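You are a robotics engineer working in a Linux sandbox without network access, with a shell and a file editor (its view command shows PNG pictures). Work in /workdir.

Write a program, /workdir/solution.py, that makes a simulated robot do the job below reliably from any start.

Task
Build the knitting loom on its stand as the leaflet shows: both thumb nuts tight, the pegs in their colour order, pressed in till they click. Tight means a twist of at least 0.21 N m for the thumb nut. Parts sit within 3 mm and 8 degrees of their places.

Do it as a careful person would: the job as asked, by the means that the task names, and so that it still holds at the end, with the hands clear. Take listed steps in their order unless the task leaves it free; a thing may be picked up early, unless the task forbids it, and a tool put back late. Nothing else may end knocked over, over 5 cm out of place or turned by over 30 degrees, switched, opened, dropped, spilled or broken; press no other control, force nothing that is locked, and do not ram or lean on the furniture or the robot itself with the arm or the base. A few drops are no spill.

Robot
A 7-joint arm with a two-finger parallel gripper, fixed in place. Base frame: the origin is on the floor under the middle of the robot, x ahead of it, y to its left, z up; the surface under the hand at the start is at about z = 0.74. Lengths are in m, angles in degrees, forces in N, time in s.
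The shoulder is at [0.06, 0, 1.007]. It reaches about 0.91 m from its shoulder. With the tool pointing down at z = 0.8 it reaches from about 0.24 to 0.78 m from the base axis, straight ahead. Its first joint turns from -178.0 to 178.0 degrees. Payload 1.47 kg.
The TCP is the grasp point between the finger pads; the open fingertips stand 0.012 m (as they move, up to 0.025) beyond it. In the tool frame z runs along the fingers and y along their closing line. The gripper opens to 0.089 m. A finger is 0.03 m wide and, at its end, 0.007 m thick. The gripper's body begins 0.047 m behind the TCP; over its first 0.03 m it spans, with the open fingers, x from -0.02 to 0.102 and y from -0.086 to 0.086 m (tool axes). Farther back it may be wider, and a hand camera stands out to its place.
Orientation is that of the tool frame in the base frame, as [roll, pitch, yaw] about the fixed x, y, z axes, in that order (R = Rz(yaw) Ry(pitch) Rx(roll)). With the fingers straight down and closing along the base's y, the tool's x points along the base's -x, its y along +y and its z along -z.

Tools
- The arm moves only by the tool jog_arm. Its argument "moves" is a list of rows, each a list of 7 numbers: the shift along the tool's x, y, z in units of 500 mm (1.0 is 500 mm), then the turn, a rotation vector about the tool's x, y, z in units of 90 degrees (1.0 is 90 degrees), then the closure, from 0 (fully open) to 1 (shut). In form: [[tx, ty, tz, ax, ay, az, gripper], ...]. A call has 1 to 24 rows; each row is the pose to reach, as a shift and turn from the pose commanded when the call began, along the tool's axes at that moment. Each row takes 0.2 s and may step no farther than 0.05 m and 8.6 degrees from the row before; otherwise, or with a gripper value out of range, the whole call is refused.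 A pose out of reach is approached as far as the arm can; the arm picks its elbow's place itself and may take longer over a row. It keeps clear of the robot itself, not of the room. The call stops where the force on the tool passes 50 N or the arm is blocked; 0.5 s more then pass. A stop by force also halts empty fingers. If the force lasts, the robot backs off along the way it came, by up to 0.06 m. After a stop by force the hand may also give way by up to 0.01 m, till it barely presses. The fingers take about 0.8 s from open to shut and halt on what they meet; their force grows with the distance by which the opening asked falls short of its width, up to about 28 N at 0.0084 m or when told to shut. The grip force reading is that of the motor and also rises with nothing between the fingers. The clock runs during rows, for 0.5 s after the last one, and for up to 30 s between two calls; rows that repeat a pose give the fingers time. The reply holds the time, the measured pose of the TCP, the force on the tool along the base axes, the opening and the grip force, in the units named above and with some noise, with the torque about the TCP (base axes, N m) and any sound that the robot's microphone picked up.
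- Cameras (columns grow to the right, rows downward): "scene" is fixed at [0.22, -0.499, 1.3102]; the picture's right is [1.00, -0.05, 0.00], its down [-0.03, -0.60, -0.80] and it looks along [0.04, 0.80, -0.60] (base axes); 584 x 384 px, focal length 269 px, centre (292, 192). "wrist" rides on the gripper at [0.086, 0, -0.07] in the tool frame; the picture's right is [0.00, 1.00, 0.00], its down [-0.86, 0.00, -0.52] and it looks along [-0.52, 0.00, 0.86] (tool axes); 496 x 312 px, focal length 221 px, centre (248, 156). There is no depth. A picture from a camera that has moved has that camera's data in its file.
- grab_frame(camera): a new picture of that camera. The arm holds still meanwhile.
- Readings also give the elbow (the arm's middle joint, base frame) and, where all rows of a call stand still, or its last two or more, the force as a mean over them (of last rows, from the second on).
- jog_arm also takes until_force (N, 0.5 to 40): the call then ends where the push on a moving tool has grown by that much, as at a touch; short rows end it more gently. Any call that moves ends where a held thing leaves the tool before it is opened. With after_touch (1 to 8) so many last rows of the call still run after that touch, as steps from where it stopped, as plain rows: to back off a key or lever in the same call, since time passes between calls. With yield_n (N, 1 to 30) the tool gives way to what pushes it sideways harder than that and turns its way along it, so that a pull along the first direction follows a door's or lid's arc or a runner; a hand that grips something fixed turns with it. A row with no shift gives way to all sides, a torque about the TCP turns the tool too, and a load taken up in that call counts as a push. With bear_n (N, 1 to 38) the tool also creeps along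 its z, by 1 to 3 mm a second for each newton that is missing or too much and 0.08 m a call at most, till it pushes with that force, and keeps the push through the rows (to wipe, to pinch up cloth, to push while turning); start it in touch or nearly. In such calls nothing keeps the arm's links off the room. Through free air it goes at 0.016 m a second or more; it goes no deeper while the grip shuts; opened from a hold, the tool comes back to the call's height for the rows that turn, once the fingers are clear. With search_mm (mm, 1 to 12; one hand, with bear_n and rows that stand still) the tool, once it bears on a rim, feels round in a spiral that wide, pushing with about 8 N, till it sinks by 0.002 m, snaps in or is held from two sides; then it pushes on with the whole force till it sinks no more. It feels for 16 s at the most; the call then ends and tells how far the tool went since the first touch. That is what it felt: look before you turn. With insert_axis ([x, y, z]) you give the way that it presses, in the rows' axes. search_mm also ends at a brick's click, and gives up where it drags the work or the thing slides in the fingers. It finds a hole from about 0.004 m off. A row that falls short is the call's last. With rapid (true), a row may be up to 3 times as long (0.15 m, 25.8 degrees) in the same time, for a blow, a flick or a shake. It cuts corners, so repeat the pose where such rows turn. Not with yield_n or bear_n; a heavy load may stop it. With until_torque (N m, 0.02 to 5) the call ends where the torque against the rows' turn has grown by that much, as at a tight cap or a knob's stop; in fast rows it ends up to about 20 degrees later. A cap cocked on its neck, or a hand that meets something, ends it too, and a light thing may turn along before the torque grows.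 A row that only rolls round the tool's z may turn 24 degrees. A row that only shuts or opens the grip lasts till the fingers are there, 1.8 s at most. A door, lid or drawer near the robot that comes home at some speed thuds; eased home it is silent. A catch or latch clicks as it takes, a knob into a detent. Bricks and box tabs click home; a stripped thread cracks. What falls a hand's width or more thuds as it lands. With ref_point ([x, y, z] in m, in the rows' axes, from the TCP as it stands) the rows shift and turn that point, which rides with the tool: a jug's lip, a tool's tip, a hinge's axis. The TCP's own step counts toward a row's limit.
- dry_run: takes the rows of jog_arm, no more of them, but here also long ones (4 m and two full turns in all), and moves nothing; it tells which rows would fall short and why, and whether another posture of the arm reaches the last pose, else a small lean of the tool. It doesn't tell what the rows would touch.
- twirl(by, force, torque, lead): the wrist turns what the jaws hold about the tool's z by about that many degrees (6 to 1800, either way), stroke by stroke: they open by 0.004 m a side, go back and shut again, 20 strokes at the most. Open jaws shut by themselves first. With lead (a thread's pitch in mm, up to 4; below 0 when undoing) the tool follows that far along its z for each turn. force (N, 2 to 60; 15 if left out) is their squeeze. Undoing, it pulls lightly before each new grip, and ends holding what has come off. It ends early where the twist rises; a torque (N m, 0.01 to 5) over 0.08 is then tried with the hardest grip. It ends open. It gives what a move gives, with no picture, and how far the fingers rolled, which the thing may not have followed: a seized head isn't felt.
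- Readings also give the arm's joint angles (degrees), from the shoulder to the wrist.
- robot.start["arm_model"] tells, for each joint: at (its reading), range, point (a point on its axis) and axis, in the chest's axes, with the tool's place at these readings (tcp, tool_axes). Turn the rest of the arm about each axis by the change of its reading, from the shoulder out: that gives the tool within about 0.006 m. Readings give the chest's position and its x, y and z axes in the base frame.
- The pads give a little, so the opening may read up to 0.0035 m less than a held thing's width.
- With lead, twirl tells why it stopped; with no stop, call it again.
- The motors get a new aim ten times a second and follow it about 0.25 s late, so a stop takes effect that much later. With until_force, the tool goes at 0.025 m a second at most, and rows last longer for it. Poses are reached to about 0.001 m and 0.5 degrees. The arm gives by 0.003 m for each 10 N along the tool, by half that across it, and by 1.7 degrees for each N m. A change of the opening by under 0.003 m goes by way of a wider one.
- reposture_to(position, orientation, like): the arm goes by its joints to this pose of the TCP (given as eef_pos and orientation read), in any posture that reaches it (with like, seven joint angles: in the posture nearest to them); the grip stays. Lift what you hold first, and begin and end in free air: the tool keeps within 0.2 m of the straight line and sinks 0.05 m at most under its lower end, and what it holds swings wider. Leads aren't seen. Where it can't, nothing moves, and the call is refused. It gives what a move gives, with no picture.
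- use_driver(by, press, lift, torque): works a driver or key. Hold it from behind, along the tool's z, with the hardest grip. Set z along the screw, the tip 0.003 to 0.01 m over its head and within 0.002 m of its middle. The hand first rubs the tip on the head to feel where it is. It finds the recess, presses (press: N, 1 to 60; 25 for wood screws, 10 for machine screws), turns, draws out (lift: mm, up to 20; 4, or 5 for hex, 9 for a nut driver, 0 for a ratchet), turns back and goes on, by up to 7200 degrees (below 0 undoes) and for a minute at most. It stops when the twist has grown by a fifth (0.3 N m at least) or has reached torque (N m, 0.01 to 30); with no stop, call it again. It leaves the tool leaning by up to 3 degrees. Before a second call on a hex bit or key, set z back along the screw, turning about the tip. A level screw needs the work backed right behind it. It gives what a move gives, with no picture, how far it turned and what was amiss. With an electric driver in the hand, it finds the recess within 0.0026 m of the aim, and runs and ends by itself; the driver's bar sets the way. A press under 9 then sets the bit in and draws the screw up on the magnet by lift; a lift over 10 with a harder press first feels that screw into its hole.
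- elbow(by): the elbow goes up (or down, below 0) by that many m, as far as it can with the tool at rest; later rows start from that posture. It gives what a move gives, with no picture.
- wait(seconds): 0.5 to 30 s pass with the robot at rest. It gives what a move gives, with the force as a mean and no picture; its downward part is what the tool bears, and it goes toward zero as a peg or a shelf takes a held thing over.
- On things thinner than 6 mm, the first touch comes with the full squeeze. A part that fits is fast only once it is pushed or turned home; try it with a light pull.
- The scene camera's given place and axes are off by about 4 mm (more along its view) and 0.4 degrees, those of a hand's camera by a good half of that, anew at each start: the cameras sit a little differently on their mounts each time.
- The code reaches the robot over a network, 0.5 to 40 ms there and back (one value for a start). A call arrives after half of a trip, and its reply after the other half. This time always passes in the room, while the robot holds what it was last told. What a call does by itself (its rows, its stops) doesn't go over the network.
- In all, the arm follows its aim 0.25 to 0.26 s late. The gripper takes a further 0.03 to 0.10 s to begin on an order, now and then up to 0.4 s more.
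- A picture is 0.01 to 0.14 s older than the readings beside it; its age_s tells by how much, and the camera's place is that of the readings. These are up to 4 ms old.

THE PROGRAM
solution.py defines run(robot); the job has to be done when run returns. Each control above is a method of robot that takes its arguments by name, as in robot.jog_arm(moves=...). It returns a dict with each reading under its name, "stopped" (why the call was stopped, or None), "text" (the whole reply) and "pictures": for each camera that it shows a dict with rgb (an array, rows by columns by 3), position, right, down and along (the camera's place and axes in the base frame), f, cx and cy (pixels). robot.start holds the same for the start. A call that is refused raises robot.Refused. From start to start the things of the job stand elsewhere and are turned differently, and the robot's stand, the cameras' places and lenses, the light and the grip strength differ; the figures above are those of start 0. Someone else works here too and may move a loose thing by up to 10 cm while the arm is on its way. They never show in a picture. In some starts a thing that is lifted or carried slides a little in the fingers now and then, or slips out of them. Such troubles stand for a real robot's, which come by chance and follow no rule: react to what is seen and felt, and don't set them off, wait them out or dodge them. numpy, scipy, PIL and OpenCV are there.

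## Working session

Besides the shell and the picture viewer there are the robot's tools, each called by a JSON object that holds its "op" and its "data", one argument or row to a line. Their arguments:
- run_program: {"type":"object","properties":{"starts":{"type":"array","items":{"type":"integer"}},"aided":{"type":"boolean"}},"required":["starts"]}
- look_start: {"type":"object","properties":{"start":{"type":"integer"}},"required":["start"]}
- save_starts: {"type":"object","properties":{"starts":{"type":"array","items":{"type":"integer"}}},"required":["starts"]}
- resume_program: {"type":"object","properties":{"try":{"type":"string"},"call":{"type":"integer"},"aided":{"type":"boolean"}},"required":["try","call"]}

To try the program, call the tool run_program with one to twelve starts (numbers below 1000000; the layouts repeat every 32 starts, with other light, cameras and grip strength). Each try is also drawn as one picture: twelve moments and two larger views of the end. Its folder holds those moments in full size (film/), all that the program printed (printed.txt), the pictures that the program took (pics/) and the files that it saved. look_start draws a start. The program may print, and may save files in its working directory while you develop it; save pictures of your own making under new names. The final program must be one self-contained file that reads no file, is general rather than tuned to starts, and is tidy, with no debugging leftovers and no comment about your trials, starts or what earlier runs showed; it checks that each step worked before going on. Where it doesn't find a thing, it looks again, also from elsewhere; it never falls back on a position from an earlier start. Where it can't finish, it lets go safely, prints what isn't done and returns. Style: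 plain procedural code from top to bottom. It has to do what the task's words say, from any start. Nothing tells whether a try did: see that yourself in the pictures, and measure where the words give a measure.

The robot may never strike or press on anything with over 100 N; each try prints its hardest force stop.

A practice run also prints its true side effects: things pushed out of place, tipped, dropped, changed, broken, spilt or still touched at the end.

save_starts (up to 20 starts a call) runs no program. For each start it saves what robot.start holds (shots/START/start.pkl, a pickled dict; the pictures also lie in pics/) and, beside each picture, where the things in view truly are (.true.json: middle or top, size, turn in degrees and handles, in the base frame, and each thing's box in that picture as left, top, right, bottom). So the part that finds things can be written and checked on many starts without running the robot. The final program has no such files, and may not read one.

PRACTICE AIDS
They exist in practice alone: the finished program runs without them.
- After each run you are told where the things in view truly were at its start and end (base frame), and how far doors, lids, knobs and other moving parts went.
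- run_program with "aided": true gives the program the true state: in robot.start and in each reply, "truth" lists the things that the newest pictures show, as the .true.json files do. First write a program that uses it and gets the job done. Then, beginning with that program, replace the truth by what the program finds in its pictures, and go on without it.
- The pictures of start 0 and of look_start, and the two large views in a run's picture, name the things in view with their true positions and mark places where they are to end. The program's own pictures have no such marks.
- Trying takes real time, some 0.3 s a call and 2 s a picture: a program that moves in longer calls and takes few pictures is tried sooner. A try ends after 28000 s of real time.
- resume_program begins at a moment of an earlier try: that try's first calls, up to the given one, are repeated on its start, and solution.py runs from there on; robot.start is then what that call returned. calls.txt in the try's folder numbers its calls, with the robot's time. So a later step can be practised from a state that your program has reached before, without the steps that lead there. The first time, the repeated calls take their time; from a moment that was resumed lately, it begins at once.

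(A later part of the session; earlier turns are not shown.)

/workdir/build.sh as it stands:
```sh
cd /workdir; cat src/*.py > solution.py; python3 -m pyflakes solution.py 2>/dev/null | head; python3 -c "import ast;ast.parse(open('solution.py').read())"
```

```bash
cd /workdir && cat src/g_look.py src/h_plan.py
```

```text
# ---------------------------------------------------------------- looking around

def find_board(robot):
    """Guesses the board's pose from the stand. If no camera shows it, the hand draws back and turns aside."""
    pictures, facing, axes = robot.start["pictures"], outward(NOW["p"]), NOW["R"]
    ROOM["scene camera"] = np.array(pictures["scene"]["position"])
    for swing in (None, 0, -35, 35):
        if swing is not None:
            p = ARM["points"][0] + turn(UP, swing) @ (0.33 * facing + 0.12 * UP)
            move(robot, p, turn(UP, swing) @ axes, rest=2)
            pictures = {camera: robot.grab_frame(camera=camera)["pictures"][camera] for camera in pictures}
        for camera in ("scene", "wrist"):
            stand = find_stand_roughly(as_view(pictures[camera]))
            if stand is not None:
                ROOM.update(stand=stand, board={"p": placed(stand, [0, -0.05, -STAND_TOP]), "R": stand["R"]})
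                ROOM["page"] = page_at(0.03, 0.183, 0, 0.02)
                return
    raise Trouble("the stand is nowhere to be seen")


def work_area(margin=0.0):
    """Points just over the table where parts may lie."""
    points = grid(np.arange(-0.34 - margin, 0.41 + margin, 0.02), np.arange(-0.17, 0.2 + margin, 0.02), [0.025])
    return placed(ROOM["board"], points[(points[:, 1] < 0.16) | (np.abs(points[:, 0] - 0.03) > 0.23)])


def sweep(robot, shift):
    """Pictures of the whole work area."""
    board, views = ROOM["board"], []
    for target, offset, side in SURVEY:
        try:
            aim_camera(robot, placed(board, [*target, 0.015]), board["R"] @ offset + shift,
                       None if side is None else board["R"] @ turn(UP, side)[:, 0])
        except Trouble:
            continue
        views.append(take_picture(robot))
    cover(robot, views, work_area(), 7)
    return views


def close_look(robot, point):
    """Two near pictures of a point, from its left and its right."""
    views, out = [], outward(point)
    for side in (-1, 1):
        try:
            aim_camera(robot, point, 0.16 * UP - 0.03 * out + side * 0.07 * np.cross(UP, out))
        except Trouble:
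            continue
        views.append(take_picture(robot))
    return views


def all_known():
    return len(PARTS) == 17


def identify(robot, views):
    """Finds the missing parts in the views, with a closer look at what is doubtful."""
    if not any(part["kind"] == "ring" for part in PARTS):
        find_ring(views)
    doubtful = find_parts(views, 0.76)
    for point in doubtful[:4]:
        if not all_known():
            views += close_look(robot, point)
            find_parts(views, 0.62)


def survey(robot):
    """Calibrates the hand camera, and finds the board, the parts, the stand and the leaflet's colour order."""
    find_board(robot)
    set_opening(robot, 0.0)
    views = sweep(robot, np.zeros(3))
    if not calibrate(views):
        views += sweep(robot, -0.03 * outward(ROOM["board"]["p"]))
        if not calibrate(views):
            raise Trouble("the camera can't be calibrated on the peg racks")
    balance_white(views)
    views = [prepared(view) for view in views]
    for u in (0.14, 0.08, 0.20, None):
        if read_leaflet(views):
            break
        if u is None:
            raise Trouble("the leaflet can't be read")
        aim_camera(robot, placed(ROOM["board"], [u, 0.2, 0.045]), ROOM["board"]["R"] @ [0, -0.14, 0.17])
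        views.append(take_picture(robot))
    stand, match, _ = fit_stand(views)
    if match > 0.8:
        ROOM["stand"] = stand
    identify(robot, views)
    search(robot, None)


def forget(part):
    PARTS[:] = [other for other in PARTS if other is not part]


def others_than(part):
    return fixtures() + [other for other in PARTS if other is not part]


def review(views):
    """Forgets the loose parts that the views should show but don't."""
    for part in loose():
        telling = [view for view in views if shows(view, middle(part)[None])[0]]
        match, shown = agreement(part, windows(part, telling, others_than(part)))
        if shown > 0.7 and match < (0.5 if part["kind"] == "ring" else 0.25):
            log("gone", desc(part), match, shown) #dev
            forget(part)


def search(robot, near):
    """Looks for what is missing: at a point, around it, and then all over the table."""
    views, area = [], work_area(0.1)
    for stage in range(0 if near is not None else 2, 4):
        if all_known():
            return
        if NOW["opening"] > 0.005:
            set_opening(robot, 0.0)
        if stage == 0:
            views += close_look(robot, near)
        elif stage == 1:
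            cover(robot, views, area[np.linalg.norm((area - near)[:, :2], axis=1) < 0.13], 6)
        elif stage == 2:
            views = sweep(robot, 0.02 * UP - 0.02 * outward(ROOM["board"]["p"]))
        else:
            cover(robot, views, area, 10)
        review(views)
        identify(robot, views)
        log("search", stage, len(views), len(PARTS)) #dev


def move_loom(stand):
    """Takes the stand to be at a new pose, with all that is built on it."""
    old = ROOM["stand"]
    for part in PARTS:
        if part["built"]:
            part.update(p=placed(stand, within(old, part["p"])), R=stand["R"] @ old["R"].T @ part["R"])
    ROOM["stand"] = stand


def track_ring(views, freedom):
    """Corrects the built-in ring's pose, and its pegs', from the empty holes. Tells how many were seen."""
    ring = next(part for part in PARTS if part["kind"] == "ring")
    seen, count = fit_holes(ring, views, np.array([freedom, freedom, 0.0002, 0.001, 0.001, 5 * freedom]))
    log("ring", count, (seen["p"] - ring["p"]) * 1000, bearing(seen["R"][:, 0]) - bearing(ring["R"][:, 0])) #dev
    for part in PARTS:
        if part["built"] and part["kind"] == "peg":
            part["p"] = placed(seen, within(ring, part["p"]))
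    ring.update(p=seen["p"], R=seen["R"])
    return count


def locate_loom(robot):
    """Measures where the stand is now, and the ring on it. Gives the pictures."""
    for attempt in range(3):
        stand, views = ROOM["stand"], []
        for side in (-1, 1):
            aim_camera(robot, placed(stand, [0, 0, 0.02]), stand["R"] @ [0.035 * side, -0.04, 0.24 + 0.03 * attempt],
                       stand["R"][:, 1])
            views.append(take_picture(robot))
        seen, match, shown = fit_stand(views)
        log("stand", (seen["p"] - stand["p"]) * 1000, bearing(seen["R"][:, 0]) - bearing(stand["R"][:, 0]), match, shown) #dev
        if match > 0.88 and shown > 0.4:
            move_loom(seen)
            if not vacant("ring", "wood"):
                track_ring(views, 0.002)
            return views
        scene = as_view(robot.grab_frame(camera="scene")["pictures"]["scene"])
        move_loom(next(filter(None, map(find_stand_roughly, [scene, *views])), seen))
    raise Trouble("the stand can't be made out")


# ---------------------------------------------------------------- planning

def pad_point(lean, bite):
    """Where a leaning part's axis passes, from the middle of the fingertips, if a pad's corner goes bite beyond it."""
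    side, ahead = -np.sign(lean) * np.cos(np.radians(lean)).round(6), abs(np.sin(np.radians(lean)))
    inset = bite / (abs(side) + ahead)
    return np.array([np.sign(side) * (PAD_HALF - inset), 0, -inset])


@functools.lru_cache
def holds(kind, fine=False):
    """Ways to hold a part: its pose in the tool's axes, the grip's width, and a cost."""
    if kind == "ring":
        poses = [(turn([0, 1, 0], 180) @ turn(UP, 90 * side - around), side, around)
                 for around in (90, 75, 105, 60, 120) for side in (-1, 1)]
        return [{"p": np.array([0, -0.055 * side, reach_of_tips(0.031) + 0.002]), "R": R, "width": 0.031,
                 "span": 0.036, "lean": 0, "cost": abs(around - 90)} for R, side, around in poses]
    along = np.arange(0, LENGTH[kind], 0.0005)
    radii = np.interp(along, *np.vstack(PROFILE[kind]).T)
    span = 2 * radii.max()
    found = [{"p": (reach_of_tips(span) + height) * UP, "R": turn([0, 1, 0], 180), "width": span, "span": span,
              "lean": 0, "cost": 8 * k} for k, height in enumerate(TIPS_AT[kind])]
    heights = np.arange(0.012, LENGTH[kind] - 0.003, 0.002) if fine else GRIP_AT[kind]
    grips = [(lean, pad_point(lean, bite), height) for lean in LEANS for bite in (0.009, 0.0045) for height in heights]
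    if kind == "nut":
        grips += [(lean, np.array([x, 0, -0.0035]), 0.0095) for lean in [0, *LEANS] for x in (0, -0.008, 0.008)]
    for lean, point, height in grips:
        R = turn([0, 1, 0], 180 + lean)
        x, _, z = (point + np.outer(along - height, R[:, 2])).T
        inside = np.minimum(PAD_HALF - np.abs(x), -z)
        surely, maybe = (radii[inside > margin].max(initial=0) for margin in (0.0015, -0.0015))
        if surely > 0.37 * span and maybe - surely < 0.0002:
            contact = 0.0005 * np.sum((inside > 0) & (radii > surely - 0.0002))
            cost = 15 + 0.2 * min(abs(lean), 180 - abs(lean)) + 1500 * max(0.015 - contact, 0)
            found.append({"p": point + reach_of_tips(2 * surely) * UP - height * R[:, 2], "R": R, "width": 2 * surely,
                          "span": span, "lean": lean, "cost": cost})
    for lean, side in itertools.product((45, 60, 90, 120, 135), (-1, 1)):  # by both ends, as the part lies
        R = turn([0, 1, 0], 90 + lean) @ axes_along([0, side, 0.05 * (kind == "peg")])
        point = pad_point(lean, 0.3 * span) + reach_of_tips(LENGTH[kind]) * UP
        found.append({"p": point - LENGTH[kind] / 2 * R[:, 2], "R": R, "width": LENGTH[kind], "span": LENGTH[kind],
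                      "lean": 90, "cost": 70})
    return found


def symmetries(part):
    """The sets of axes that leave a part as it is."""
    if part["kind"] == "ring":
        return part["R"] @ turn(UP, [0, 180])
    axes = ROOM["stand"]["R"] if part["R"][2, 2] > 0.99999 else axes_along(part["R"][:, 2])
    axes = axes @ turn(UP, np.arange(0, 360, 15))
    return np.vstack([axes, axes @ turn([1, 0, 0], 180)]) if part["kind"] == "sleeve" else axes


def stances(part, options, bodies, gap):
    """For each hold, the best pose for the hand to take or leave a part in, with a free way in from above."""
    turns, rise = symmetries(part), part.get("rise", 0.06)
    which = np.repeat(np.arange(len(options)), len(turns))
    R = np.vstack([turns @ hold["R"].T for hold in options])
    centres = np.array([middle(dict(hold, kind=part["kind"])) for hold in options])
    p = middle(part) - np.einsum("nij,nj->ni", R, centres[which])
    way = unit(UP - R[:, :, 1] * R[:, 2:, 1])
    spans = np.array([hold["span"] for hold in options]).round(3)[which]
    wrist = np.linalg.norm(p - 0.25 * R[:, :, 2] - ARM["points"][0], axis=1)
    room = np.where((R[:, 2, 2] < -0.3) & (np.abs(R[:, 2, 1]) < 0.55) & (wrist < WRIST_REACH), 0.008, 0.0)
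    for span, lift in itertools.product(np.unique(spans), (0, 0.01, 0.025, rise)):
        shape = hand(round(span + gap, 3)) + [0, 0, reach_of_tips(span) - reach_of_tips(span + gap), 0]
        k = np.flatnonzero((spans == span) & (room > 0.15 * gap))
        if len(k):
            room[k] = np.minimum(room[k], clearance(spread(shape, p[k] + lift * way[k], R[k]), bodies, 0.008))
    k = np.flatnonzero(room > 0.15 * gap)
    best = [{"cost": np.inf}] * len(options)
    if len(k) == 0:
        return best
    low, fine = posture(p[k], R[k])
    high, also = solve(p[k] + rise * way[k], R[k], low, 6)
    fine &= also & (np.abs(high - low).max(1) < 45) & (arm_clearance(low, hand(0.02)[-8:], bodies) > 0.008)
    costs = (0.3 * np.maximum(awkwardness(low), awkwardness(high)) + 4000 * (0.008 - room[k])
             + 1.2 * angle(way[k], UP) + 0.03 * np.abs(high - NOW["q"]).max(1))
    for i, j in zip(np.flatnonzero(fine), k[fine]):
        if costs[i] < best[which[j]]["cost"]:
            best[which[j]] = {"cost": costs[i], "p": p[j], "R": R[j], "way": rise * way[j], "q": high[i],
                              "hold": options[which[j]], "opening": spans[j] + gap}
    return best


def loom_places(kind, colour):
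    """Where the parts of a kind and colour belong. "entry" is how far over its seat a part meets the rod or hole."""
    stand, sleeve = ROOM["stand"], LENGTH["sleeve"]
    if kind == "peg":
        ring = next((part for part in PARTS if part["kind"] == "ring" and part["built"]), loom_places("ring", "wood")[0])
        entry, points = PIN_DEPTH, placed(ring, PEG_HOLES[np.array(ROOM["plan"]) == colour] - PIN_DEPTH * UP)
    else:
        height = {"sleeve": 0, "ring": sleeve, "nut": sleeve + RING_HEIGHT}[kind]
        offsets = [0] if kind == "ring" else [-ROD_OFFSET, ROD_OFFSET]
        entry, points = ROD_LENGTH - height, placed(stand, [[offset, 0, height] for offset in offsets])
    return [{"kind": kind, "colour": colour, "built": True, "p": p, "R": stand["R"], "entry": entry,
             "rise": 0.055 if kind == "peg" else entry + 0.015, "number": k} for k, p in enumerate(points)]


def vacant(kind, colour):
    return [place for place in loom_places(kind, colour) if not any(
        part["built"] and part["kind"] == kind and np.linalg.norm(part["p"] - place["p"]) < 0.012 for part in PARTS)]


def loose(kind=None, colour=None):
    return [part for part in PARTS if not part["built"] and kind in (None, part["kind"]) and colour in (None, part["colour"])]


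def room_around(points, bodies):
    return clearance(balls(points, 0)[:, None], bodies, 0.08)


def rack_places(part):
    """The handiest free holes in the racks, where a peg can be stood up."""
    points = placed(ROOM["board"], RACK_HOLES)
    room = room_around(points, [body for other in PARTS for body in part_solids(other)])
    worth = room - 0.3 * np.abs(np.linalg.norm(points - ARM["points"][0], axis=1) - 0.55)
    return [dict(part, p=points[k] - PIN_DEPTH * UP, R=np.eye(3), entry=PIN_DEPTH)
            for k in np.argsort(-worth) if room[k] > 0.012][:5] * (part["kind"] == "peg")


def rest_places(part):
    """Poses, standing and lying, for a part on the two roomiest level spots."""
    size = 0.125 if part["kind"] == "ring" else 0.035
    points = placed(ROOM["board"], grid(np.arange(-0.42, 0.43, 0.02), np.arange(-0.11, 0.14, 0.02), [0]))
    points[:, 2] = floor_under(points)
    rims = (points[:, None] + min(size, 0.06) * turn(UP, np.arange(0, 360, 45))[:, 0]).reshape(-1, 3)
    level = np.abs(floor_under(rims) - rims[:, 2]).reshape(-1, 8).max(1) < 0.001
    bodies = [body for body in obstacles(NOW["held"] and part) if body["p"][2] + body["half"][2] > ROOM["board"]["p"][2] + 0.015]
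    room = clearance(balls(points + 0.01 * UP, size)[:, None], bodies, 0.06)
    worth = room - 0.2 * np.abs(np.linalg.norm(points - ARM["points"][0], axis=1) - 0.55)
    worth[~level | (room < 0)] = -np.inf
    places = []
    for _ in range(2):
        spot, out = points[worth.argmax()], outward(points[worth.argmax()])
        if worth.max() == -np.inf:
            break
        worth[np.linalg.norm(points - spot, axis=1) < 0.07] = -np.inf
        if part["kind"] != "peg":
            places.append(dict(part, p=spot, R=axes_along(UP) if part["kind"] != "ring" else part["R"], entry=0))
        if part["kind"] != "ring":
            centre = spot + np.vstack(PROFILE[part["kind"]])[:, 1].max() * UP
            places += [dict(part, p=centre - axis * LENGTH[part["kind"]] / 2, R=axes_along(axis), entry=0)
                       for axis in turn(UP, 45 * (len(places) > 0) + np.arange(0, 360, 90)) @ out]
    return places


def lies_flat(part):
    rim = part["p"] + 0.014 * turn(UP, np.arange(0, 360, 45))[:, 0]
    return part["R"][2, 2] > 0.999 and np.abs(floor_under(rim) - part["p"][2]).max() < 0.002


def place_costs(places, options):
    """What it costs to leave or take a part at each of the places with each of the holds."""
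    costs = np.zeros((len(places), len(options)))
    for place, row in zip(places, costs):
        row += [stance["cost"] for stance in stances(place, options, obstacles(), LEAVE_GAP)]
        if place["built"]:
            row += [LEAN_COST[place["kind"]] if hold["lean"] else 0 for hold in options]
        elif place["R"][2, 2] < 0.5:
            row += 30
    return costs


def can_take(part, bodies, gap, fine=False):
    return min(stance["cost"] for stance in stances(part, holds(part["kind"], fine), bodies, gap)) < np.inf


def plan(parts, goals):
    """The first move of the cheapest chain that brings one of the parts to a goal, by way of rests if need be."""
    kind, best = parts[0]["kind"], None
    for tier, gap in enumerate((WIDE_GAP, WIDE_GAP, NARROW_GAP)):
        options = [hold for hold in holds(kind) if hold["lean"] == 0 or tier > 0]
        if tier == 2:
            usable = [stance for part in parts for stance in stances(part, holds(kind, True), obstacles(part), gap)]
            options += [stance["hold"] for stance in sorted(usable, key=lambda s: s["cost"])[:30] if "hold" in stance]
        takes = [stances(part, options, obstacles(part), gap) for part in parts]
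        extra = np.array([hold["cost"] for hold in options]) + MOVE_COST
        first = np.array([[stance["cost"] for stance in row] for row in takes]) + extra + 4000 * (WIDE_GAP - gap)
        if first.min() == np.inf or not goals:
            continue
        places, costs = [], np.zeros((0, len(options)))
        for stage, more in enumerate((goals, rack_places(parts[0]), rest_places(parts[0]))[:3 if tier else 1]):
            places, costs = places + more, np.vstack([costs, place_costs(more, options)])
            ahead = np.r_[np.zeros(len(goals)), np.full(len(places) - len(goals), np.inf)]
            for _ in range(2):
                ahead = np.minimum(ahead, (costs + extra + (costs + ahead[:, None]).min(0)).min(1))
            totals = first[:, None] + costs + ahead[:, None]
            for part, total in zip(parts, totals):
                if kind == "nut" and goals[0]["built"] and not lies_flat(part):
                    total[:len(goals)] = np.inf
            i, j, k = np.unravel_index(totals.argmin(), totals.shape)
            if totals.min() < (best["cost"] if best else np.inf):
                best = {"cost": totals.min(), "part": parts[i], "take": takes[i][k], "goal": places[j]}
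            if best and best["cost"] < GOOD_ENOUGH * (1, 1.6, 3)[stage]:
                return best
    return best


def sweep_of(shape, points, R):
    return spread(shape, points, np.tile(R, (len(points), 1, 1)))


def push_path(part, spot, way, length, bodies):
    """How the nearly shut fingers can shove a spot of a part that far along a level way, or None."""
    shape, best = hand(PUSH_OPENING), None
    floor = floor_under(middle(part)[None])[0]
    levels = {floor + 0.0015, max(floor + 0.0015, ROOM["board"]["p"][2] + MAT_TOP + 0.001)}
    for lean, side, level in itertools.product((0, 8, -8, -20, 45, -45), (0, 180), levels):
        R = np.stack([way, np.cross(UP, way), UP], 1) @ turn([0, 1, 0], 180 - lean) @ turn(UP, side)
        p = np.r_[spot[:2], level - (shape[:, :3] @ R[2] - shape[:, 3]).min()]
        backs = np.arange(0.10, -0.06, -0.001)
        touching = clearance(sweep_of(shape, p - np.outer(backs, way), R), part_solids(part), 0.002) < 0.0005
        if not touching.any():
            continue
        aside = np.arange(-0.009, 0.01, 0.001)
        starts = p - (backs[touching.argmax()] + 0.003) * way + np.outer(aside, R[:, 1])
        steps = np.vstack([np.outer([0.06, 0.03, 0.01], UP), np.outer(np.linspace(0, length + 0.004, 10), way)])
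        path = sweep_of(shape, (starts[:, None] + steps).reshape(-1, 3), R)
        room = np.minimum(clearance(path, bodies, 0.006).reshape(len(starts), -1).min(1),
                          clearance(path[3::len(steps)], part_solids(part), 0.006) + 0.0015)
        k = (room - 0.1 * np.abs(aside)).argmax()
        if room[k] < 0.002:
            continue
        q, fine = posture(starts[k] + steps[[0, 3, -1]], np.tile(R, (3, 1, 1)))
        cost = abs(lean) + 5000 * (level - floor - room[k]) + 0.3 * awkwardness(q).max() + 600 * length
        if fine.all() and np.ptp(q, axis=0).max() < 60 and (best is None or cost < best["cost"]):
            best = {"cost": cost, "part": part, "p": starts[k], "R": R, "q": q[0], "shift": steps[-1],
                    "swept": path[k * len(steps):(k + 1) * len(steps)]}
    return best


def shoved(part, share, shift):
    """Where a part comes to lie if shoved at that share of its length: an end swings round the other one."""
    if share == 0.5:
        return dict(part, p=part["p"] + shift)
    length = LENGTH[part["kind"]]
    axis = unit(part["R"][:, 2] * length * (2 * share - 1) + shift) * np.sign(share - 0.5)
    return dict(part, p=placed(part, [0, 0, share * length]) + shift - share * length * axis, R=axes_along(axis))


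def plan_push(part, bodies, later):
    """The best straight push past the bodies toward where a part can be gripped amid the later ones, or None."""
    yaws = np.r_[bearing(ROOM["board"]["R"][:, 0]) + np.arange(0, 360, 45), bearing(part["R"][:, 2]) + np.arange(0, 360, 90)]
    slim, pushes = part_balls(part) * [1, 1, 1, 0.6], []
    for shares in ([0.5], [0.15, 0.85])[:1 if part["kind"] in ("ring", "nut") else 2]:
        for share, way in itertools.product(shares, turn(UP, yaws)[:, :, 0]):
            spot = part["p"] + 2 * share * (middle(part) - part["p"])
            lengths = np.arange(0, 0.17, 0.01) if share == 0.5 else np.arange(0, 0.04, 0.005)
            poses = [shoved(part, share, length * way) for length in lengths]
            gaps = clearance(spread(slim, *(np.array([pose[key] for pose in poses]) for key in "pR")), bodies)
            free = np.minimum.accumulate(gaps) > min(gaps[0], 0) - 0.001
            free &= within(ROOM["board"], spot + np.outer(lengths, way))[:, 1] > -0.135
            if not free[2] or push_path(part, spot, way, lengths[2], bodies) is None:
                continue
            first = next((k for k in range(1, free.sum()) if can_take(poses[k], later, WIDE_GAP, share != 0.5)), None)
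            for done in (1, 0.6, 0.3) if first else ():
                push = push_path(part, spot, way, done * lengths[min(first + 1, free.sum() - 1)], bodies)
                if push:
                    pushes.append(dict(push, cost=push["cost"] + 200 * (1 - done)))
                    break
        if pushes:
            return min(pushes, key=lambda push: push["cost"])


def plan_aside(part, swept):
    """A move that takes a part to a rest out of the way of some balls, or None."""
    rests = [place for place in rack_places(part) + rest_places(part)
             if clearance(swept, part_solids(place)).min() > 0.012]
    return plan([part], rests)


def plan_freeing(part, later):
    """A push or a move of a neighbour that helps to get at a part, or None."""
    fixed = obstacles(*loose())
    stance = min(stances(part, holds(part["kind"], True), later, NARROW_GAP), key=lambda stance: stance["cost"])
    if "hold" in stance:
        swept = sweep_of(hand(round(stance["opening"], 3)), stance["p"] + np.outer([0, 0.2, 0.5, 1], stance["way"]), stance["R"])
    else:
        push = plan_push(part, obstacles(part), later)
        if push:
            return push
        push = plan_push(part, fixed, later)
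        if push is None:
            return None
        lane = sweep_of(part_balls(part), part["p"] + np.outer(np.linspace(0, 1, 13), push["shift"]), part["R"])
        swept = np.concatenate([push["swept"], lane], 1)
    others = [other for other in loose() if other is not part]
    for gap, k in sorted((clearance(swept, part_solids(other)).min(), k) for k, other in enumerate(others)):
        move = gap < 0.01 and (plan_aside(others[k], swept) or plan_push(others[k], obstacles(others[k]), later))
        if move:
            return move
```

```bash
cd /workdir && cat src/i_do.py src/j_run.py src/z_dev.py
```

```text
# ---------------------------------------------------------------- handling

def swing(a, b):
    """The least turn that takes direction a to b."""
    return turn(unit(np.cross(a, b)), angle(a, b))


def confirm(robot, part):
    """Checks in a new picture that a part is still in its place, and refines that place."""
    view = take_picture(robot)
    review([view])
    if part["kind"] == "ring":
        fitted, count = fit_holes(part, [view], np.array([0.003, 0.003, 0.0003, 0.003, 0.003, 0.03]))
        there = count >= 3 and agreement(fitted, windows(fitted, [view], others_than(part)))[0] > 0.7
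    else:
        seen = windows(part, [view], others_than(part))
        fitted = fit_outline(part, seen, [0.001, 0.001, 1e-5, 1e-4, 1e-4, 0.03], (2.5, 1.2, 0.7, 0.7))
        match, shown = agreement(fitted, seen)
        there = match > 0.5 or shown < 0.3
        log("confirm", desc(part), (middle(fitted) - middle(part)) * 1000, angle(fitted["R"][:, 2], part["R"][:, 2]), match, shown) #dev
    shift = middle(fitted) - middle(part)
    if not there or np.linalg.norm(shift) > 0.003 or angle(fitted["R"][:, 2], part["R"][:, 2]) > 8:
        forget(part)
    if not all_known() and len(PARTS) < NOW["known"]:
        raise Trouble("a part is no longer where it was")
    if not part.get("entry"):
        part["p"] = part["p"] + shift / 2


def in_hand():
    """The held part's pose in the base frame."""
    held = NOW["held"]
    return dict(held["part"], p=NOW["p"] + NOW["R"] @ held["p"], R=NOW["R"] @ held["R"])


def check_grip():
    held = NOW["held"]
    if not held["width"] - 0.0045 < NOW["opening"] < held["span"] + 0.002:
        raise Trouble(f"the {held['part']['kind']} isn't in the grip")


def take(robot, part, stance):
    """Grips a part and lifts it."""
    hold, way = stance["hold"], stance["way"]
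    set_opening(robot, stance["opening"])
    travel(robot, stance["q"], stance["p"] + way, stance["R"])
    planned = middle(part)
    confirm(robot, part)
    p = stance["p"] + middle(part) - planned
    if stance["opening"] - hold["span"] < WIDE_GAP - 0.001:
        servo(robot, p + way)
    if not move(robot, NOW["aim"] + p + 0.003 * unit(way) - stance["p"] - way, until_force=6):
        st("blocked") #dev
        move(robot, p + way, stance["R"])
        forget(part)
        raise Trouble(f"the fingers were stopped on the way to a {part['kind']}")
    move(robot, NOW["aim"] - 0.003 * unit(way), step=0.001, until_force=6)
    servo(robot, p)
    st("at", p) #dev
    set_opening(robot, 0.0)
    st("shut", p) #dev
    tool = {"p": NOW["p"], "R": NOW["R"]}
    centre, R = within(tool, middle(part)), hold["R"]
    if part["kind"] != "ring":
        axis = part["R"][:, 2] @ tool["R"]
        axis = axis * np.sign(axis @ R[:, 2])
        R = R if hold["span"] == LENGTH[part["kind"]] else swing(R[:, 2], axis * [1, 0, 1]) @ R
    centre[1] = middle(dict(hold, kind=part["kind"]))[1]
    NOW["held"] = dict(hold, part=part, R=R, p=centre - middle({"kind": part["kind"], "p": 0, "R": R}))
    check_grip()
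    move(robot, NOW["aim"] + way, step=0.02)
    check_grip()


def see_held(view, floor=None):
    """Corrects the held part's pose from a picture; floor is the height of what it stands on, if it does."""
    held, tool = NOW["held"], {"p": NOW["p"], "R": NOW["R"]}
    part = dict(held["part"], p=held["p"], R=held["R"])
    view = dict(view, position=within(tool, view["position"]), axes=view["axes"] @ tool["R"], open=np.ones_like(view["open"]))
    if part["kind"] == "ring":
        fitted, count = fit_holes(part, [view], np.array([0.003, 0.001, 0.003, 0.02, 0.05, 0.03]))
        good = count >= 4
    else:
        behind = [dict(other, p=within(tool, other["p"]), R=tool["R"].T @ other["R"]) for other in others_than(held["part"])]
        level = {"p": within(tool, np.r_[NOW["p"][:2], floor or 0]), "R": tool["R"].T}
        floors = [solid(level, [0, 0, -0.1], [0.3, 0.3, 0.1])] if floor else []
        seen = windows(part, [view], behind)
        fitted = fit_outline(part, seen, [0.0005, 0.0003, 0.0005, 0.01, 0.01, 0.01], (2.5, 2.5, 1.2, 0.7, 0.7), floors)
        count = agreement(part, seen)[0], *agreement(fitted, seen)
        good = count[1] > 0.6 and count[2] > 0.4
    log("held", count, (fitted["p"] - part["p"]) * 1000, angle(fitted["R"][:, 2], part["R"][:, 2])) #dev
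    if good and (part["kind"] == "ring" or floor):
        held.update(p=fitted["p"], R=fitted["R"])


def pose_for(goal, R):
    """The tool's pose, with axes near R, that puts the held part at a goal."""
    held = NOW["held"]
    if goal["kind"] == "ring":
        R = max(symmetries(goal) @ held["R"].T, key=lambda axes: np.trace(axes.T @ R))
    else:
        R = swing(R @ held["R"][:, 2], goal["R"][:, 2] * np.sign(goal["R"][:, 2] @ R @ held["R"][:, 2])) @ R
    return middle(goal) - R @ middle(dict(held, kind=goal["kind"])), R


def hover_over(robot, goal):
    """Carries the held part over a goal and looks at both. Gives the stance and the goal as it is now."""
    for attempt in range(3):
        for gap in (LEAVE_GAP, NARROW_GAP):
            stance = stances(goal, [NOW["held"]], obstacles(NOW["held"]["part"]), gap)[0]
            if "hold" in stance:
                break
        else:
            raise Trouble(f"the {goal['kind']} can't be put there in this grip")
        travel(robot, stance["q"], stance["p"] + stance["way"], stance["R"])
        view = take_picture(robot)
        check_grip()
        see_held(view)
        if not goal["built"]:
            return stance, goal
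        stand, match, shown = fit_stand([view], 0.001)
        off = np.linalg.norm(placed(stand, within(ROOM["stand"], goal["p"])) - goal["p"])
        log("hover stand", off * 1000, match, shown) #dev
        if attempt > 0 or shown < 0.1 or (match > 0.8 and off < 0.003):
            if goal["kind"] == "peg":
                track_ring([view], 0.001)
            return stance, loom_places(goal["kind"], goal["colour"])[goal["number"]]
        locate_loom(robot)
        goal = loom_places(goal["kind"], goal["colour"])[goal["number"]]


def above(goal):
    """How far the held part is over its seat."""
    return middle(in_hand())[2] - middle(goal)[2]


def enter(robot, goal, axes):
    """Lowers the held part onto its rod or into its hole, trying all round if it stands on the rim."""
    entry, pressed = goal["entry"], goal["built"] and goal["kind"] == "peg"
    offsets = np.vstack([np.zeros((2, 3)), 0.0018 * turn(UP, [0, 180, 60, 240, 120, 300])[:, 0]])
    for k, offset in enumerate(offsets):
        p, R = pose_for(goal, axes)
        p = p + offset + (entry + 0.003) * UP
        if not move(robot, p, R, until_force=5):
            st("early", p) #dev
            see_held(take_picture(robot), goal["p"][2] + entry)
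            move(robot, NOW["aim"] + 0.006 * UP)
            continue
        servo(robot, p)
        st("over", p) #dev
        move(robot, NOW["aim"] - 0.011 * UP, step=0.001, until_force=6 if pressed else 4)
        st("down", p, entry - above(goal)) #dev
        check_grip()
        if entry - above(goal) > (0.003 if pressed else 0.0045):
            return
        if k in (0, 3):
            view = take_picture(robot)
            see_held(view, goal["p"][2] + entry)
        move(robot, NOW["aim"] + 0.005 * UP)
    raise Trouble(f"the {goal['kind']} doesn't go in")


def lower(robot, goal, rest):
    """Lets the held part down till it bears, which it should do that far over its seat."""
    for _ in range(3):
        if above(goal) - rest > 0.006:
            move(robot, NOW["aim"] - (above(goal) - rest - 0.004) * UP, until_force=8)
        move(robot, NOW["aim"] - np.clip(above(goal) - rest + 0.003, 0.002, 0.01) * UP, step=0.001, until_force=4)
        st("lower", None, above(goal) - rest) #dev
        check_grip()
        if above(goal) - rest < 0.0025:
            return
        p, R = pose_for(goal, NOW["R"])
        move(robot, np.r_[p[:2], NOW["p"][2] + 0.002], R, yield_n=3)
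    raise Trouble(f"the {goal['kind']} sticks on its way down")


def press_home(robot, goal):
    for force in (14, 24):
        move(robot, NOW["aim"] - (above(goal) + 0.0004 * force) * UP, step=0.001, until_force=force)
        st("press", None, above(goal)) #dev
        if NOW["clicked"]:
            return
    raise Trouble("the peg doesn't click in")


def put(robot, goal):
    """Brings the held part to a goal, lets go of it there and lifts the hand."""
    part = NOW["held"]["part"]
    stance, goal = hover_over(robot, goal)
    top, NOW["clicked"] = NOW["aim"][2], False
    try:
        if goal["entry"]:
            enter(robot, goal, stance["R"])
        else:
            p, R = pose_for(goal, stance["R"])
            move(robot, p + 0.005 * UP, R, until_force=5)
        if goal["built"] and goal["kind"] == "peg":
            press_home(robot, goal)
        else:
            lower(robot, goal, THREAD_LENGTH if goal["built"] and goal["kind"] == "nut" else 0)
        if NOW["reply"]["ft_force"][2] > 5:
            move(robot, NOW["aim"] + 0.0002 * NOW["reply"]["ft_force"][2] * UP)
        part.update(p=goal["p"], R=goal["R"], built=goal["built"], entry=goal["entry"])
        set_opening(robot, stance["opening"])
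        st("open") #dev
        NOW["held"] = None
    finally:
        move(robot, np.r_[NOW["aim"][:2], top], step=0.03)
    if not goal["entry"]:
        forget(part)
        search(robot, middle(goal))


def push(robot, shove):
    """Shoves a part along, and finds it again."""
    part = shove["part"]
    set_opening(robot, PUSH_OPENING)
    travel(robot, shove["q"], shove["p"] + 0.06 * UP, shove["R"])
    confirm(robot, part)
    move(robot, shove["p"] + 0.018 * UP, until_force=5)
    servo(robot, shove["p"] + 0.018 * UP)
    if move(robot, NOW["aim"] - 0.018 * UP, step=0.003, until_force=5):
        servo(robot, shove["p"])
        st("plough", shove["p"]) #dev
        move(robot, NOW["aim"] + shove["shift"], step=0.004, until_force=7)
        st("pushed", shove["p"] + shove["shift"]) #dev
        move(robot, NOW["aim"] - 0.003 * unit(shove["shift"]))
    move(robot, NOW["aim"] + 0.06 * UP)
    forget(part)
    search(robot, middle(part) + shove["shift"])


def tighten(robot, nut):
    """Runs a nut down its thread until the twist is there."""
    start = dict(nut, p=nut["p"] + THREAD_LENGTH * UP, rise=0.02)
    stance = stances(start, holds("nut")[:1], obstacles(nut), LEAVE_GAP)[0]
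    if "hold" not in stance:
        raise Trouble("the nut is out of reach")
    set_opening(robot, stance["opening"])
    travel(robot, stance["q"], stance["p"] + stance["way"], stance["R"])
    move(robot, stance["p"], until_force=6)
    servo(robot, stance["p"])
    for _ in range(4):
        reply = note(robot.twirl(by=900, lead=THREAD_PITCH, torque=NUT_TORQUE, force=30))
        st("twirl", stance["p"]) #dev
        NOW["grip"] = 1 - NOW["opening"] / FULL_OPENING
        nut["tight"] = "rose to the torque" in reply["text"]
        if nut["tight"]:
            break
    move(robot, NOW["aim"] + 0.025 * UP - 0.001 * outward(nut["p"]))
    if not nut["tight"]:
        raise Trouble("the nut doesn't come tight")


def empty_hand(robot):
    """Puts down whatever the hand still holds, and looks for it if it is lost."""
    if NOW["held"] is None:
        return
    part, where = NOW["held"]["part"], middle(in_hand())
    if NOW["opening"] > 0.004:
        move(robot, NOW["aim"] + 0.03 * UP)
        for goal in rest_places(part) + rack_places(part):
            try:
                check_grip()
                return put(robot, goal)
            except Trouble:
                continue
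        where = middle(in_hand())
        move(robot, NOW["aim"] - (where[2] - ROOM["board"]["p"][2]) * UP, step=0.004, until_force=4)
    set_opening(robot, NOW["held"]["span"] + LEAVE_GAP)
    NOW["held"] = None
    move(robot, np.r_[NOW["aim"][:2], max(NOW["aim"][2], ROOM["board"]["p"][2] + 0.1)])
    forget(part)
    search(robot, np.r_[where[:2], floor_under(where[None])[0] + 0.01])


# ---------------------------------------------------------------- the job

def amid_frame(part):
    """What stands around a part by the time it is needed, loose parts aside."""
    count = {"sleeve": 0, "ring": 1}.get(part["kind"], 3)
    frame = [place for step in STEPS[:count] for place in vacant(*step)]
    return obstacles(*loose()) + [body for place in frame for body in part_solids(place)]


def plan_clearing():
    """A move that must be made before the frame goes up: off the stand, or out of a corner. None if there is none."""
    stand = furniture()[3]
    for part in loose():
        later = amid_frame(part)
        on_stand = distance(stand, middle(part)[None] * [1, 1, 0] + stand["p"][2] * UP)[0] < 0
        if not on_stand and (part.get("free") is part["p"] or can_take(part, later, WIDE_GAP)
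                             or can_take(part, later, NARROW_GAP, True)):
            part["free"] = part["p"]
            continue
        move = plan_aside(part, balls([stand["p"]], 0.01)[None]) or plan_freeing(part, obstacles(*loose()) if on_stand else later)
        if move:
            return move


def plan_step(kind, colour):
    parts = loose(kind, colour)
    move = plan(parts, vacant(kind, colour))
    for part in parts:
        move = move or plan_freeing(part, obstacles(*loose()))
    return move


def advance(robot):
    """Makes the next move of the job. Tells whether there was one left."""
    slack = [part for part in PARTS if part["built"] and part["kind"] == "nut" and not part.get("tight")]
    if slack:
        tighten(robot, slack[0])
        return True
    step = next((step for step in STEPS if vacant(*step)), None)
    if step is None:
        return False
    if not loose(*step):
        search(robot, None)
        if not loose(*step):
            raise GiveUp(f"a {step[1]} {step[0]} is nowhere to be found")
    move = plan_clearing() if len(vacant(*STEPS[0])) == 2 else None
    if move is None and (step[0] != "peg" or len(vacant(*STEPS[3])) == 4):
        locate_loom(robot)
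    move = move or plan_step(*step)
    if move is None:
        for part in loose(*step):
            forget(part)
            search(robot, middle(part))
        raise Trouble(f"there is no way to grip a {step[1]} {step[0]}")
    logmove(move) #dev
    NOW.update(known=len(PARTS), target=middle(move["part"]))
    if "shift" in move:
        push(robot, move)
    else:
        take(robot, move["part"], move["take"])
        put(robot, move["goal"])
    return True


def run(robot):
    robot = Rec(robot) #dev
    learn_arm(robot.start)
    NOW.update(held=None, grip=0.0, target=None)
    note(robot.start)
    troubles = 0
    try:
        survey(robot)
        for _ in range(120):
            dump(robot) #dev
            try:
                if not advance(robot):
                    break
            except Trouble as trouble:
                log("TROUBLE", trouble) #dev
                troubles += 1
                empty_hand(robot)
                if troubles > 15:
                    raise GiveUp(trouble)
                if len(PARTS) < NOW.get("known", 0):
                    search(robot, NOW["target"])
        locate_loom(robot)
    except (Trouble, GiveUp) as trouble:
        print("Stopped:", trouble)
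    print("troubles", troubles) #dev


import pickle, time, os
np.set_printoptions(suppress=True,linewidth=200,precision=4,legacy='1.25')
T0=time.time()
def fmt(a):
    if isinstance(a,np.ndarray): return str(a.round(4 if np.abs(a).max()<1.2 and a.size==3 and np.abs(a).min()>0.74 else 2))
    if isinstance(a,(float,np.floating)): return f'{a:.2f}'
    if isinstance(a,tuple): return '('+' '.join(map(fmt,a))+')'
    return str(a)
def log(*a):
    with open('log.txt','a') as f: print(f"{NOW['reply']['time_s']:.0f}s c{Rec.calls} a{Rec.n-1}",*map(fmt,a),file=f)
def desc(p):
    b=within(ROOM['board'],middle(p)); return f"{p['colour'][0]}{p['kind']}({b[0]:.3f},{b[1]:.3f},{b[2]:.3f} t{angle(p['R'][:,2],UP):.0f} az{bearing(p['R'][:,2]@ROOM['board']['R']):.0f})"
def st(tag,p=None,d=None):
    r=NOW['reply']; extra=[l[:150] for l in r['text'].split('\n') if l.split(':')[0] not in('time_s','eef_pos','orientation','ft_force','moment','gripper_width','grip_force','joint angles','elbow','chest position','chest axes','mean force') and 'joints allow' not in l and 'truth' not in l]
    log(' ',tag,'' if p is None else ((NOW['p']-p)*1000).round(1),'' if d is None else f'd={d*1000:.1f}','F',r['ft_force'],'w',r['gripper_width'],*extra)
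def logmove(m):
    if 'shift' in m: log('PUSH',desc(m['part']),m['shift']@ROOM['board']['R']*1000,round(angle(m['R'][:,2],-UP)),f'real {time.time()-T0:.0f}')
    else: h=m['take']['hold']; log('MOVE',desc(m['part']),'lean',h['lean'],'w',round(h['width']*1000),'open',round(m['take']['opening']*1000),'->',desc(m['goal']),'built' if m['goal']['built'] else 'rest',round(m['cost']),f'real {time.time()-T0:.0f}')
def dump(robot):
    pickle.dump((ARM,ROOM,PARTS,{k:v for k,v in NOW.items() if k!='reply'}),open(f's{Rec.calls:04d}.pkl','wb'))
class Rec:
    n=0; calls=0
    def __init__(s,r): s.r=r; s.start=r.start; s.Refused=r.Refused; pickle.dump(r.start,open('start.pkl','wb'))
    def __getattr__(s,k):
        def call(**a):
            Rec.calls+=1; r=getattr(s.r,k)(**a)
            if k=='grab_frame' and a['camera']=='wrist':
                pickle.dump({'c':r['pictures']['wrist'],'truth':r.get('truth'),'now':{k:NOW[k] for k in('p','R','q','opening','held')},'parts':PARTS,'room':ROOM},open(f'a{Rec.n:02d}.pkl','wb')); Rec.n+=1
            return r
        return call
```

```bash
cd /workdir && sh build.sh
```

```text
(no output)
```

{"op": "run_program", "data": {
  "starts": [73],
  "aided": true
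}}

```text
start 73: the program ran to its end; ended at 3419 s after 2422 calls; force stops 0; side effects: none; picture: runs/019_start73/film.png
truly, at the start (base frame, m): loom ring middle [0.283, 0.527, 0.755], turned 43.0 degrees; wooden sleeve middle [0.296, 0.367, 0.776], turned -121.0 degrees; wooden sleeve middle [0.805, 0.088, 0.767], turned -101.0 degrees; thumb nut middle [0.341, 0.207, 0.747], turned -59.0 degrees; thumb nut middle [0.391, 0.258, 0.756], turned 162.0 degrees; pink loom peg middle [0.583, 0.168, 0.755], turned -15.0 degrees; teal loom peg middle [0.47, 0.086, 0.763], turned -134.0 degrees; yellow loom peg middle [0.477, 0.039, 0.763], turned -152.0 degrees; pink loom peg middle [0.374, 0.165, 0.763], turned -33.0 degrees; teal loom peg middle [0.824, 0.167, 0.763], turned -81.0 degrees; yellow loom peg middle [0.504, -0.002, 0.763], turned 111.0 degrees; pink loom peg middle [0.687, 0.296, 0.763], turned -18.0 degrees; teal loom peg middle [0.619, 0.375, 0.763], turned 102.0 degrees; yellow loom peg middle [0.56, -0.003, 0.763], turned -108.0 degrees; pink loom peg middle [0.629, -0.027, 0.763], turned -92.0 degrees; teal loom peg middle [0.667, -0.043, 0.763], turned -47.0 degrees
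truly, at the end (base frame, m): loom ring middle [0.284, 0.528, 0.755], turned 43.0 degrees; wooden sleeve middle [0.297, 0.367, 0.776], turned -120.0 degrees; wooden sleeve middle [0.805, 0.088, 0.767], turned -101.0 degrees; thumb nut middle [0.341, 0.207, 0.747], turned -59.0 degrees; thumb nut middle [0.392, 0.258, 0.756], turned 163.0 degrees; pink loom peg middle [0.584, 0.169, 0.755], turned -15.0 degrees; teal loom peg middle [0.47, 0.086, 0.763], turned -134.0 degrees; yellow loom peg middle [0.477, 0.039, 0.763], turned -152.0 degrees; pink loom peg middle [0.374, 0.165, 0.763], turned -33.0 degrees; yellow loom peg middle [0.504, -0.002, 0.763], turned 111.0 degrees; pink loom peg middle [0.687, 0.296, 0.763], turned -18.0 degrees; teal loom peg middle [0.619, 0.375, 0.763], turned 102.0 degrees; yellow loom peg middle [0.56, -0.003, 0.763], turned -108.0 degrees; pink loom peg middle [0.629, -0.027, 0.763], turned -92.0 degrees; teal loom peg middle [0.667, -0.043, 0.763], turned -47.0 degrees; yellow loom peg middle [0.753, 0.254, 0.763], turned -3.0 degrees
troubles 0
```

```bash
cd /workdir && head -60 runs/019_start73/log.txt; wc -l runs/019_start73/log.txt; du -sh runs/019_start73; df -h /workdir | tail -1
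```

```text
89s c62 a19 PUSH ppeg(0.150,-0.011,0.016 t86 az109) [ -0. -24.   0.] 8 real 154
102s c66 a20 confirm ppeg(0.150,-0.011,0.016 t86 az109) [-0.37 -1.4   0.  ] 0.97 0.92 0.15
112s c76 a20   plough [0.6 0.1 2.1]  F [-5.8, -2.1, 15.5] w 0.01
113s c77 a20   pushed [16.7 17.   2.2]  F [-0.4, -0.7, 1.0] w 0.01 stopped in row 3: the force on the tool changed by as much as was asked; the commanded pose now lies on the row's line, as far along as the tool got
123s c86 a22 search 0 2 17
123s c86 a22 PUSH ppeg(0.150,-0.012,0.016 t85 az109) [ -0. -24.   0.] 8 real 211
137s c90 a23 confirm ppeg(0.150,-0.012,0.016 t85 az109) [-0.47 -1.28  0.  ] 0.23 0.91 0.14
151s c101 a25 search 0 2 17
151s c101 a25 PUSH ppeg(0.150,-0.011,0.016 t89 az108) [ -0. -24.   0.] 8 real 251
160s c105 a26 confirm ppeg(0.150,-0.011,0.016 t89 az108) [-0.57 -2.7   0.  ] 1.76 0.87 0.16
174s c116 a28 search 0 2 17
174s c116 a28 PUSH ppeg(0.150,-0.012,0.016 t89 az108) [ -0. -24.   0.] 8 real 283
183s c120 a29 confirm ppeg(0.150,-0.012,0.016 t89 az108) [-0.57 -2.49  0.  ] 1.67 0.87 0.15
191s c127 a29   plough [ 0.6 -0.5  2.2]  F [-3.3, -4.1, 12.7] w 0.01
192s c128 a29   pushed [17.5 16.5  2.2]  F [-0.8, -0.1, 0.8] w 0.01 stopped in row 3: the force on the tool changed by as much as was asked; the commanded pose now lies on the row's line, as far along as the tool got
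202s c137 a31 search 0 2 17
202s c137 a31 PUSH ppeg(0.150,-0.011,0.016 t89 az108) [ -0. -24.   0.] 8 real 327
211s c141 a32 confirm ppeg(0.150,-0.011,0.016 t89 az108) [-0.52 -2.36  0.  ] 1.02 0.89 0.16
220s c150 a32   plough [ 1.3 -1.1  2.3]  F [0.5, -4.4, 11.8] w 0.01
221s c151 a32   pushed [17.4 16.4  2.2]  F [-1.4, -0.1, 0.6] w 0.01 stopped in row 3: the force on the tool changed by as much as was asked; the commanded pose now lies on the row's line, as far along as the tool got
231s c160 a34 search 0 2 17
231s c160 a34 PUSH ppeg(0.150,-0.011,0.016 t89 az108) [ -0. -24.   0.] 8 real 375
240s c164 a35 confirm ppeg(0.150,-0.011,0.016 t89 az108) [-0.68 -2.49  0.  ] 1.47 0.87 0.17
249s c173 a35   plough [ 0.4 -0.4  2.2]  F [-2.7, -3.6, 13.0] w 0.01
250s c174 a35   pushed [17.3 16.7  2.2]  F [0.0, -0.5, 0.4] w 0.01 stopped in row 3: the force on the tool changed by as much as was asked; the commanded pose now lies on the row's line, as far along as the tool got
260s c183 a37 search 0 2 17
260s c183 a37 PUSH ppeg(0.150,-0.012,0.016 t86 az109) [ -0. -24.   0.] 8 real 425
271s c187 a38 confirm ppeg(0.150,-0.012,0.016 t86 az109) [-0.48 -1.74  0.  ] 0.61 0.90 0.16
287s c201 a40 search 0 2 17
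287s c201 a40 PUSH ppeg(0.150,-0.012,0.016 t86 az109) [ -0. -24.   0.] 8 real 466
296s c205 a41 confirm ppeg(0.150,-0.012,0.016 t86 az109) [-0.36 -0.98  0.  ] 0.41 0.93 0.15
304s c212 a41   plough [ 1.  -0.2  2.2]  F [-4.1, -0.3, 12.0] w 0.01
305s c213 a41   pushed [16.9 17.4  2.3]  F [0.1, -0.5, 0.3] w 0.01 stopped in row 3: the force on the tool changed by as much as was asked; the commanded pose now lies on the row's line, as far along as the tool got
315s c222 a43 search 0 2 17
315s c222 a43 PUSH ppeg(0.150,-0.011,0.016 t89 az108) [ -0. -24.   0.] 8 real 511
325s c226 a44 confirm ppeg(0.150,-0.011,0.016 t89 az108) [-0.79 -2.62  0.  ] 1.25 0.87 0.17
340s c237 a46 search 0 2 17
340s c237 a46 PUSH ppeg(0.150,-0.011,0.016 t88 az108) [ -0. -24.   0.] 8 real 546
350s c241 a47 confirm ppeg(0.150,-0.011,0.016 t88 az108) [-0.78 -2.23  0.  ] 1.78 0.86 0.15
366s c255 a49 search 0 2 17
366s c255 a49 PUSH ppeg(0.150,-0.011,0.016 t85 az109) [ -0. -24.   0.] 8 real 581
376s c259 a50 confirm ppeg(0.150,-0.011,0.016 t85 az109) [-0.72 -2.24  0.  ] 0.29 0.91 0.17
386s c269 a50   plough [ 0.6 -0.4  2.2]  F [-4.8, -3.8, 14.0] w 0.01
387s c270 a50   pushed [17.1 16.5  2.2]  F [-0.1, -0.4, 1.4] w 0.01 stopped in row 3: the force on the tool changed by as much as was asked; the commanded pose now lies on the row's line, as far along as the tool got
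397s c279 a52 search 0 2 17
397s c279 a52 PUSH ppeg(0.150,-0.012,0.016 t85 az109) [ -0. -24.   0.] 8 real 619
407s c283 a53 confirm ppeg(0.150,-0.012,0.016 t85 az109) [-0.08 -1.26  0.  ] 0.68 0.92 0.17
414s c290 a53   plough [ 0.8 -0.   2. ]  F [-4.7, -1.1, 11.4] w 0.01
415s c291 a53   pushed [17.1 16.8  2. ]  F [0.1, -0.1, 0.0] w 0.01 stopped in row 3: the force on the tool changed by as much as was asked; the commanded pose now lies on the row's line, as far along as the tool got
425s c300 a55 search 0 2 17
425s c300 a55 PUSH ppeg(0.150,-0.011,0.016 t90 az108) [ -0. -24.   0.] 8 real 652
436s c304 a56 confirm ppeg(0.150,-0.011,0.016 t90 az108) [ 0.09 -1.51  0.  ] 1.77 0.88 0.16
444s c312 a56   plough [1.2 0.3 2.2]  F [-5.2, -0.6, 11.5] w 0.01
445s c313 a56   pushed [16.9 18.1  2.2]  F [-0.6, 0.3, 0.4] w 0.01 stopped in row 3: the force on the tool changed by as much as was asked; the commanded pose now lies on the row's line, as far along as the tool got
455s c322 a58 search 0 2 17
455s c322 a58 PUSH ppeg(0.150,-0.011,0.016 t89 az108) [ -0. -24.   0.] 8 real 694
465s c326 a59 confirm ppeg(0.150,-0.011,0.016 t89 az108) [-0.54 -2.41  0.  ] 2.47 0.85 0.15
482s c340 a61 search 0 2 17
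482s c340 a61 PUSH ppeg(0.150,-0.011,0.016 t88 az108) [ -0. -24.   0.] 8 real 726
492s c344 a62 confirm ppeg(0.150,-0.011,0.016 t88 az108) [-0.81 -2.24  0.  ] 1.04 0.88 0.16
491 runs/019_start73/log.txt
254M	runs/019_start73
/dev/vda        252G  2.2G   79G   3% /
```

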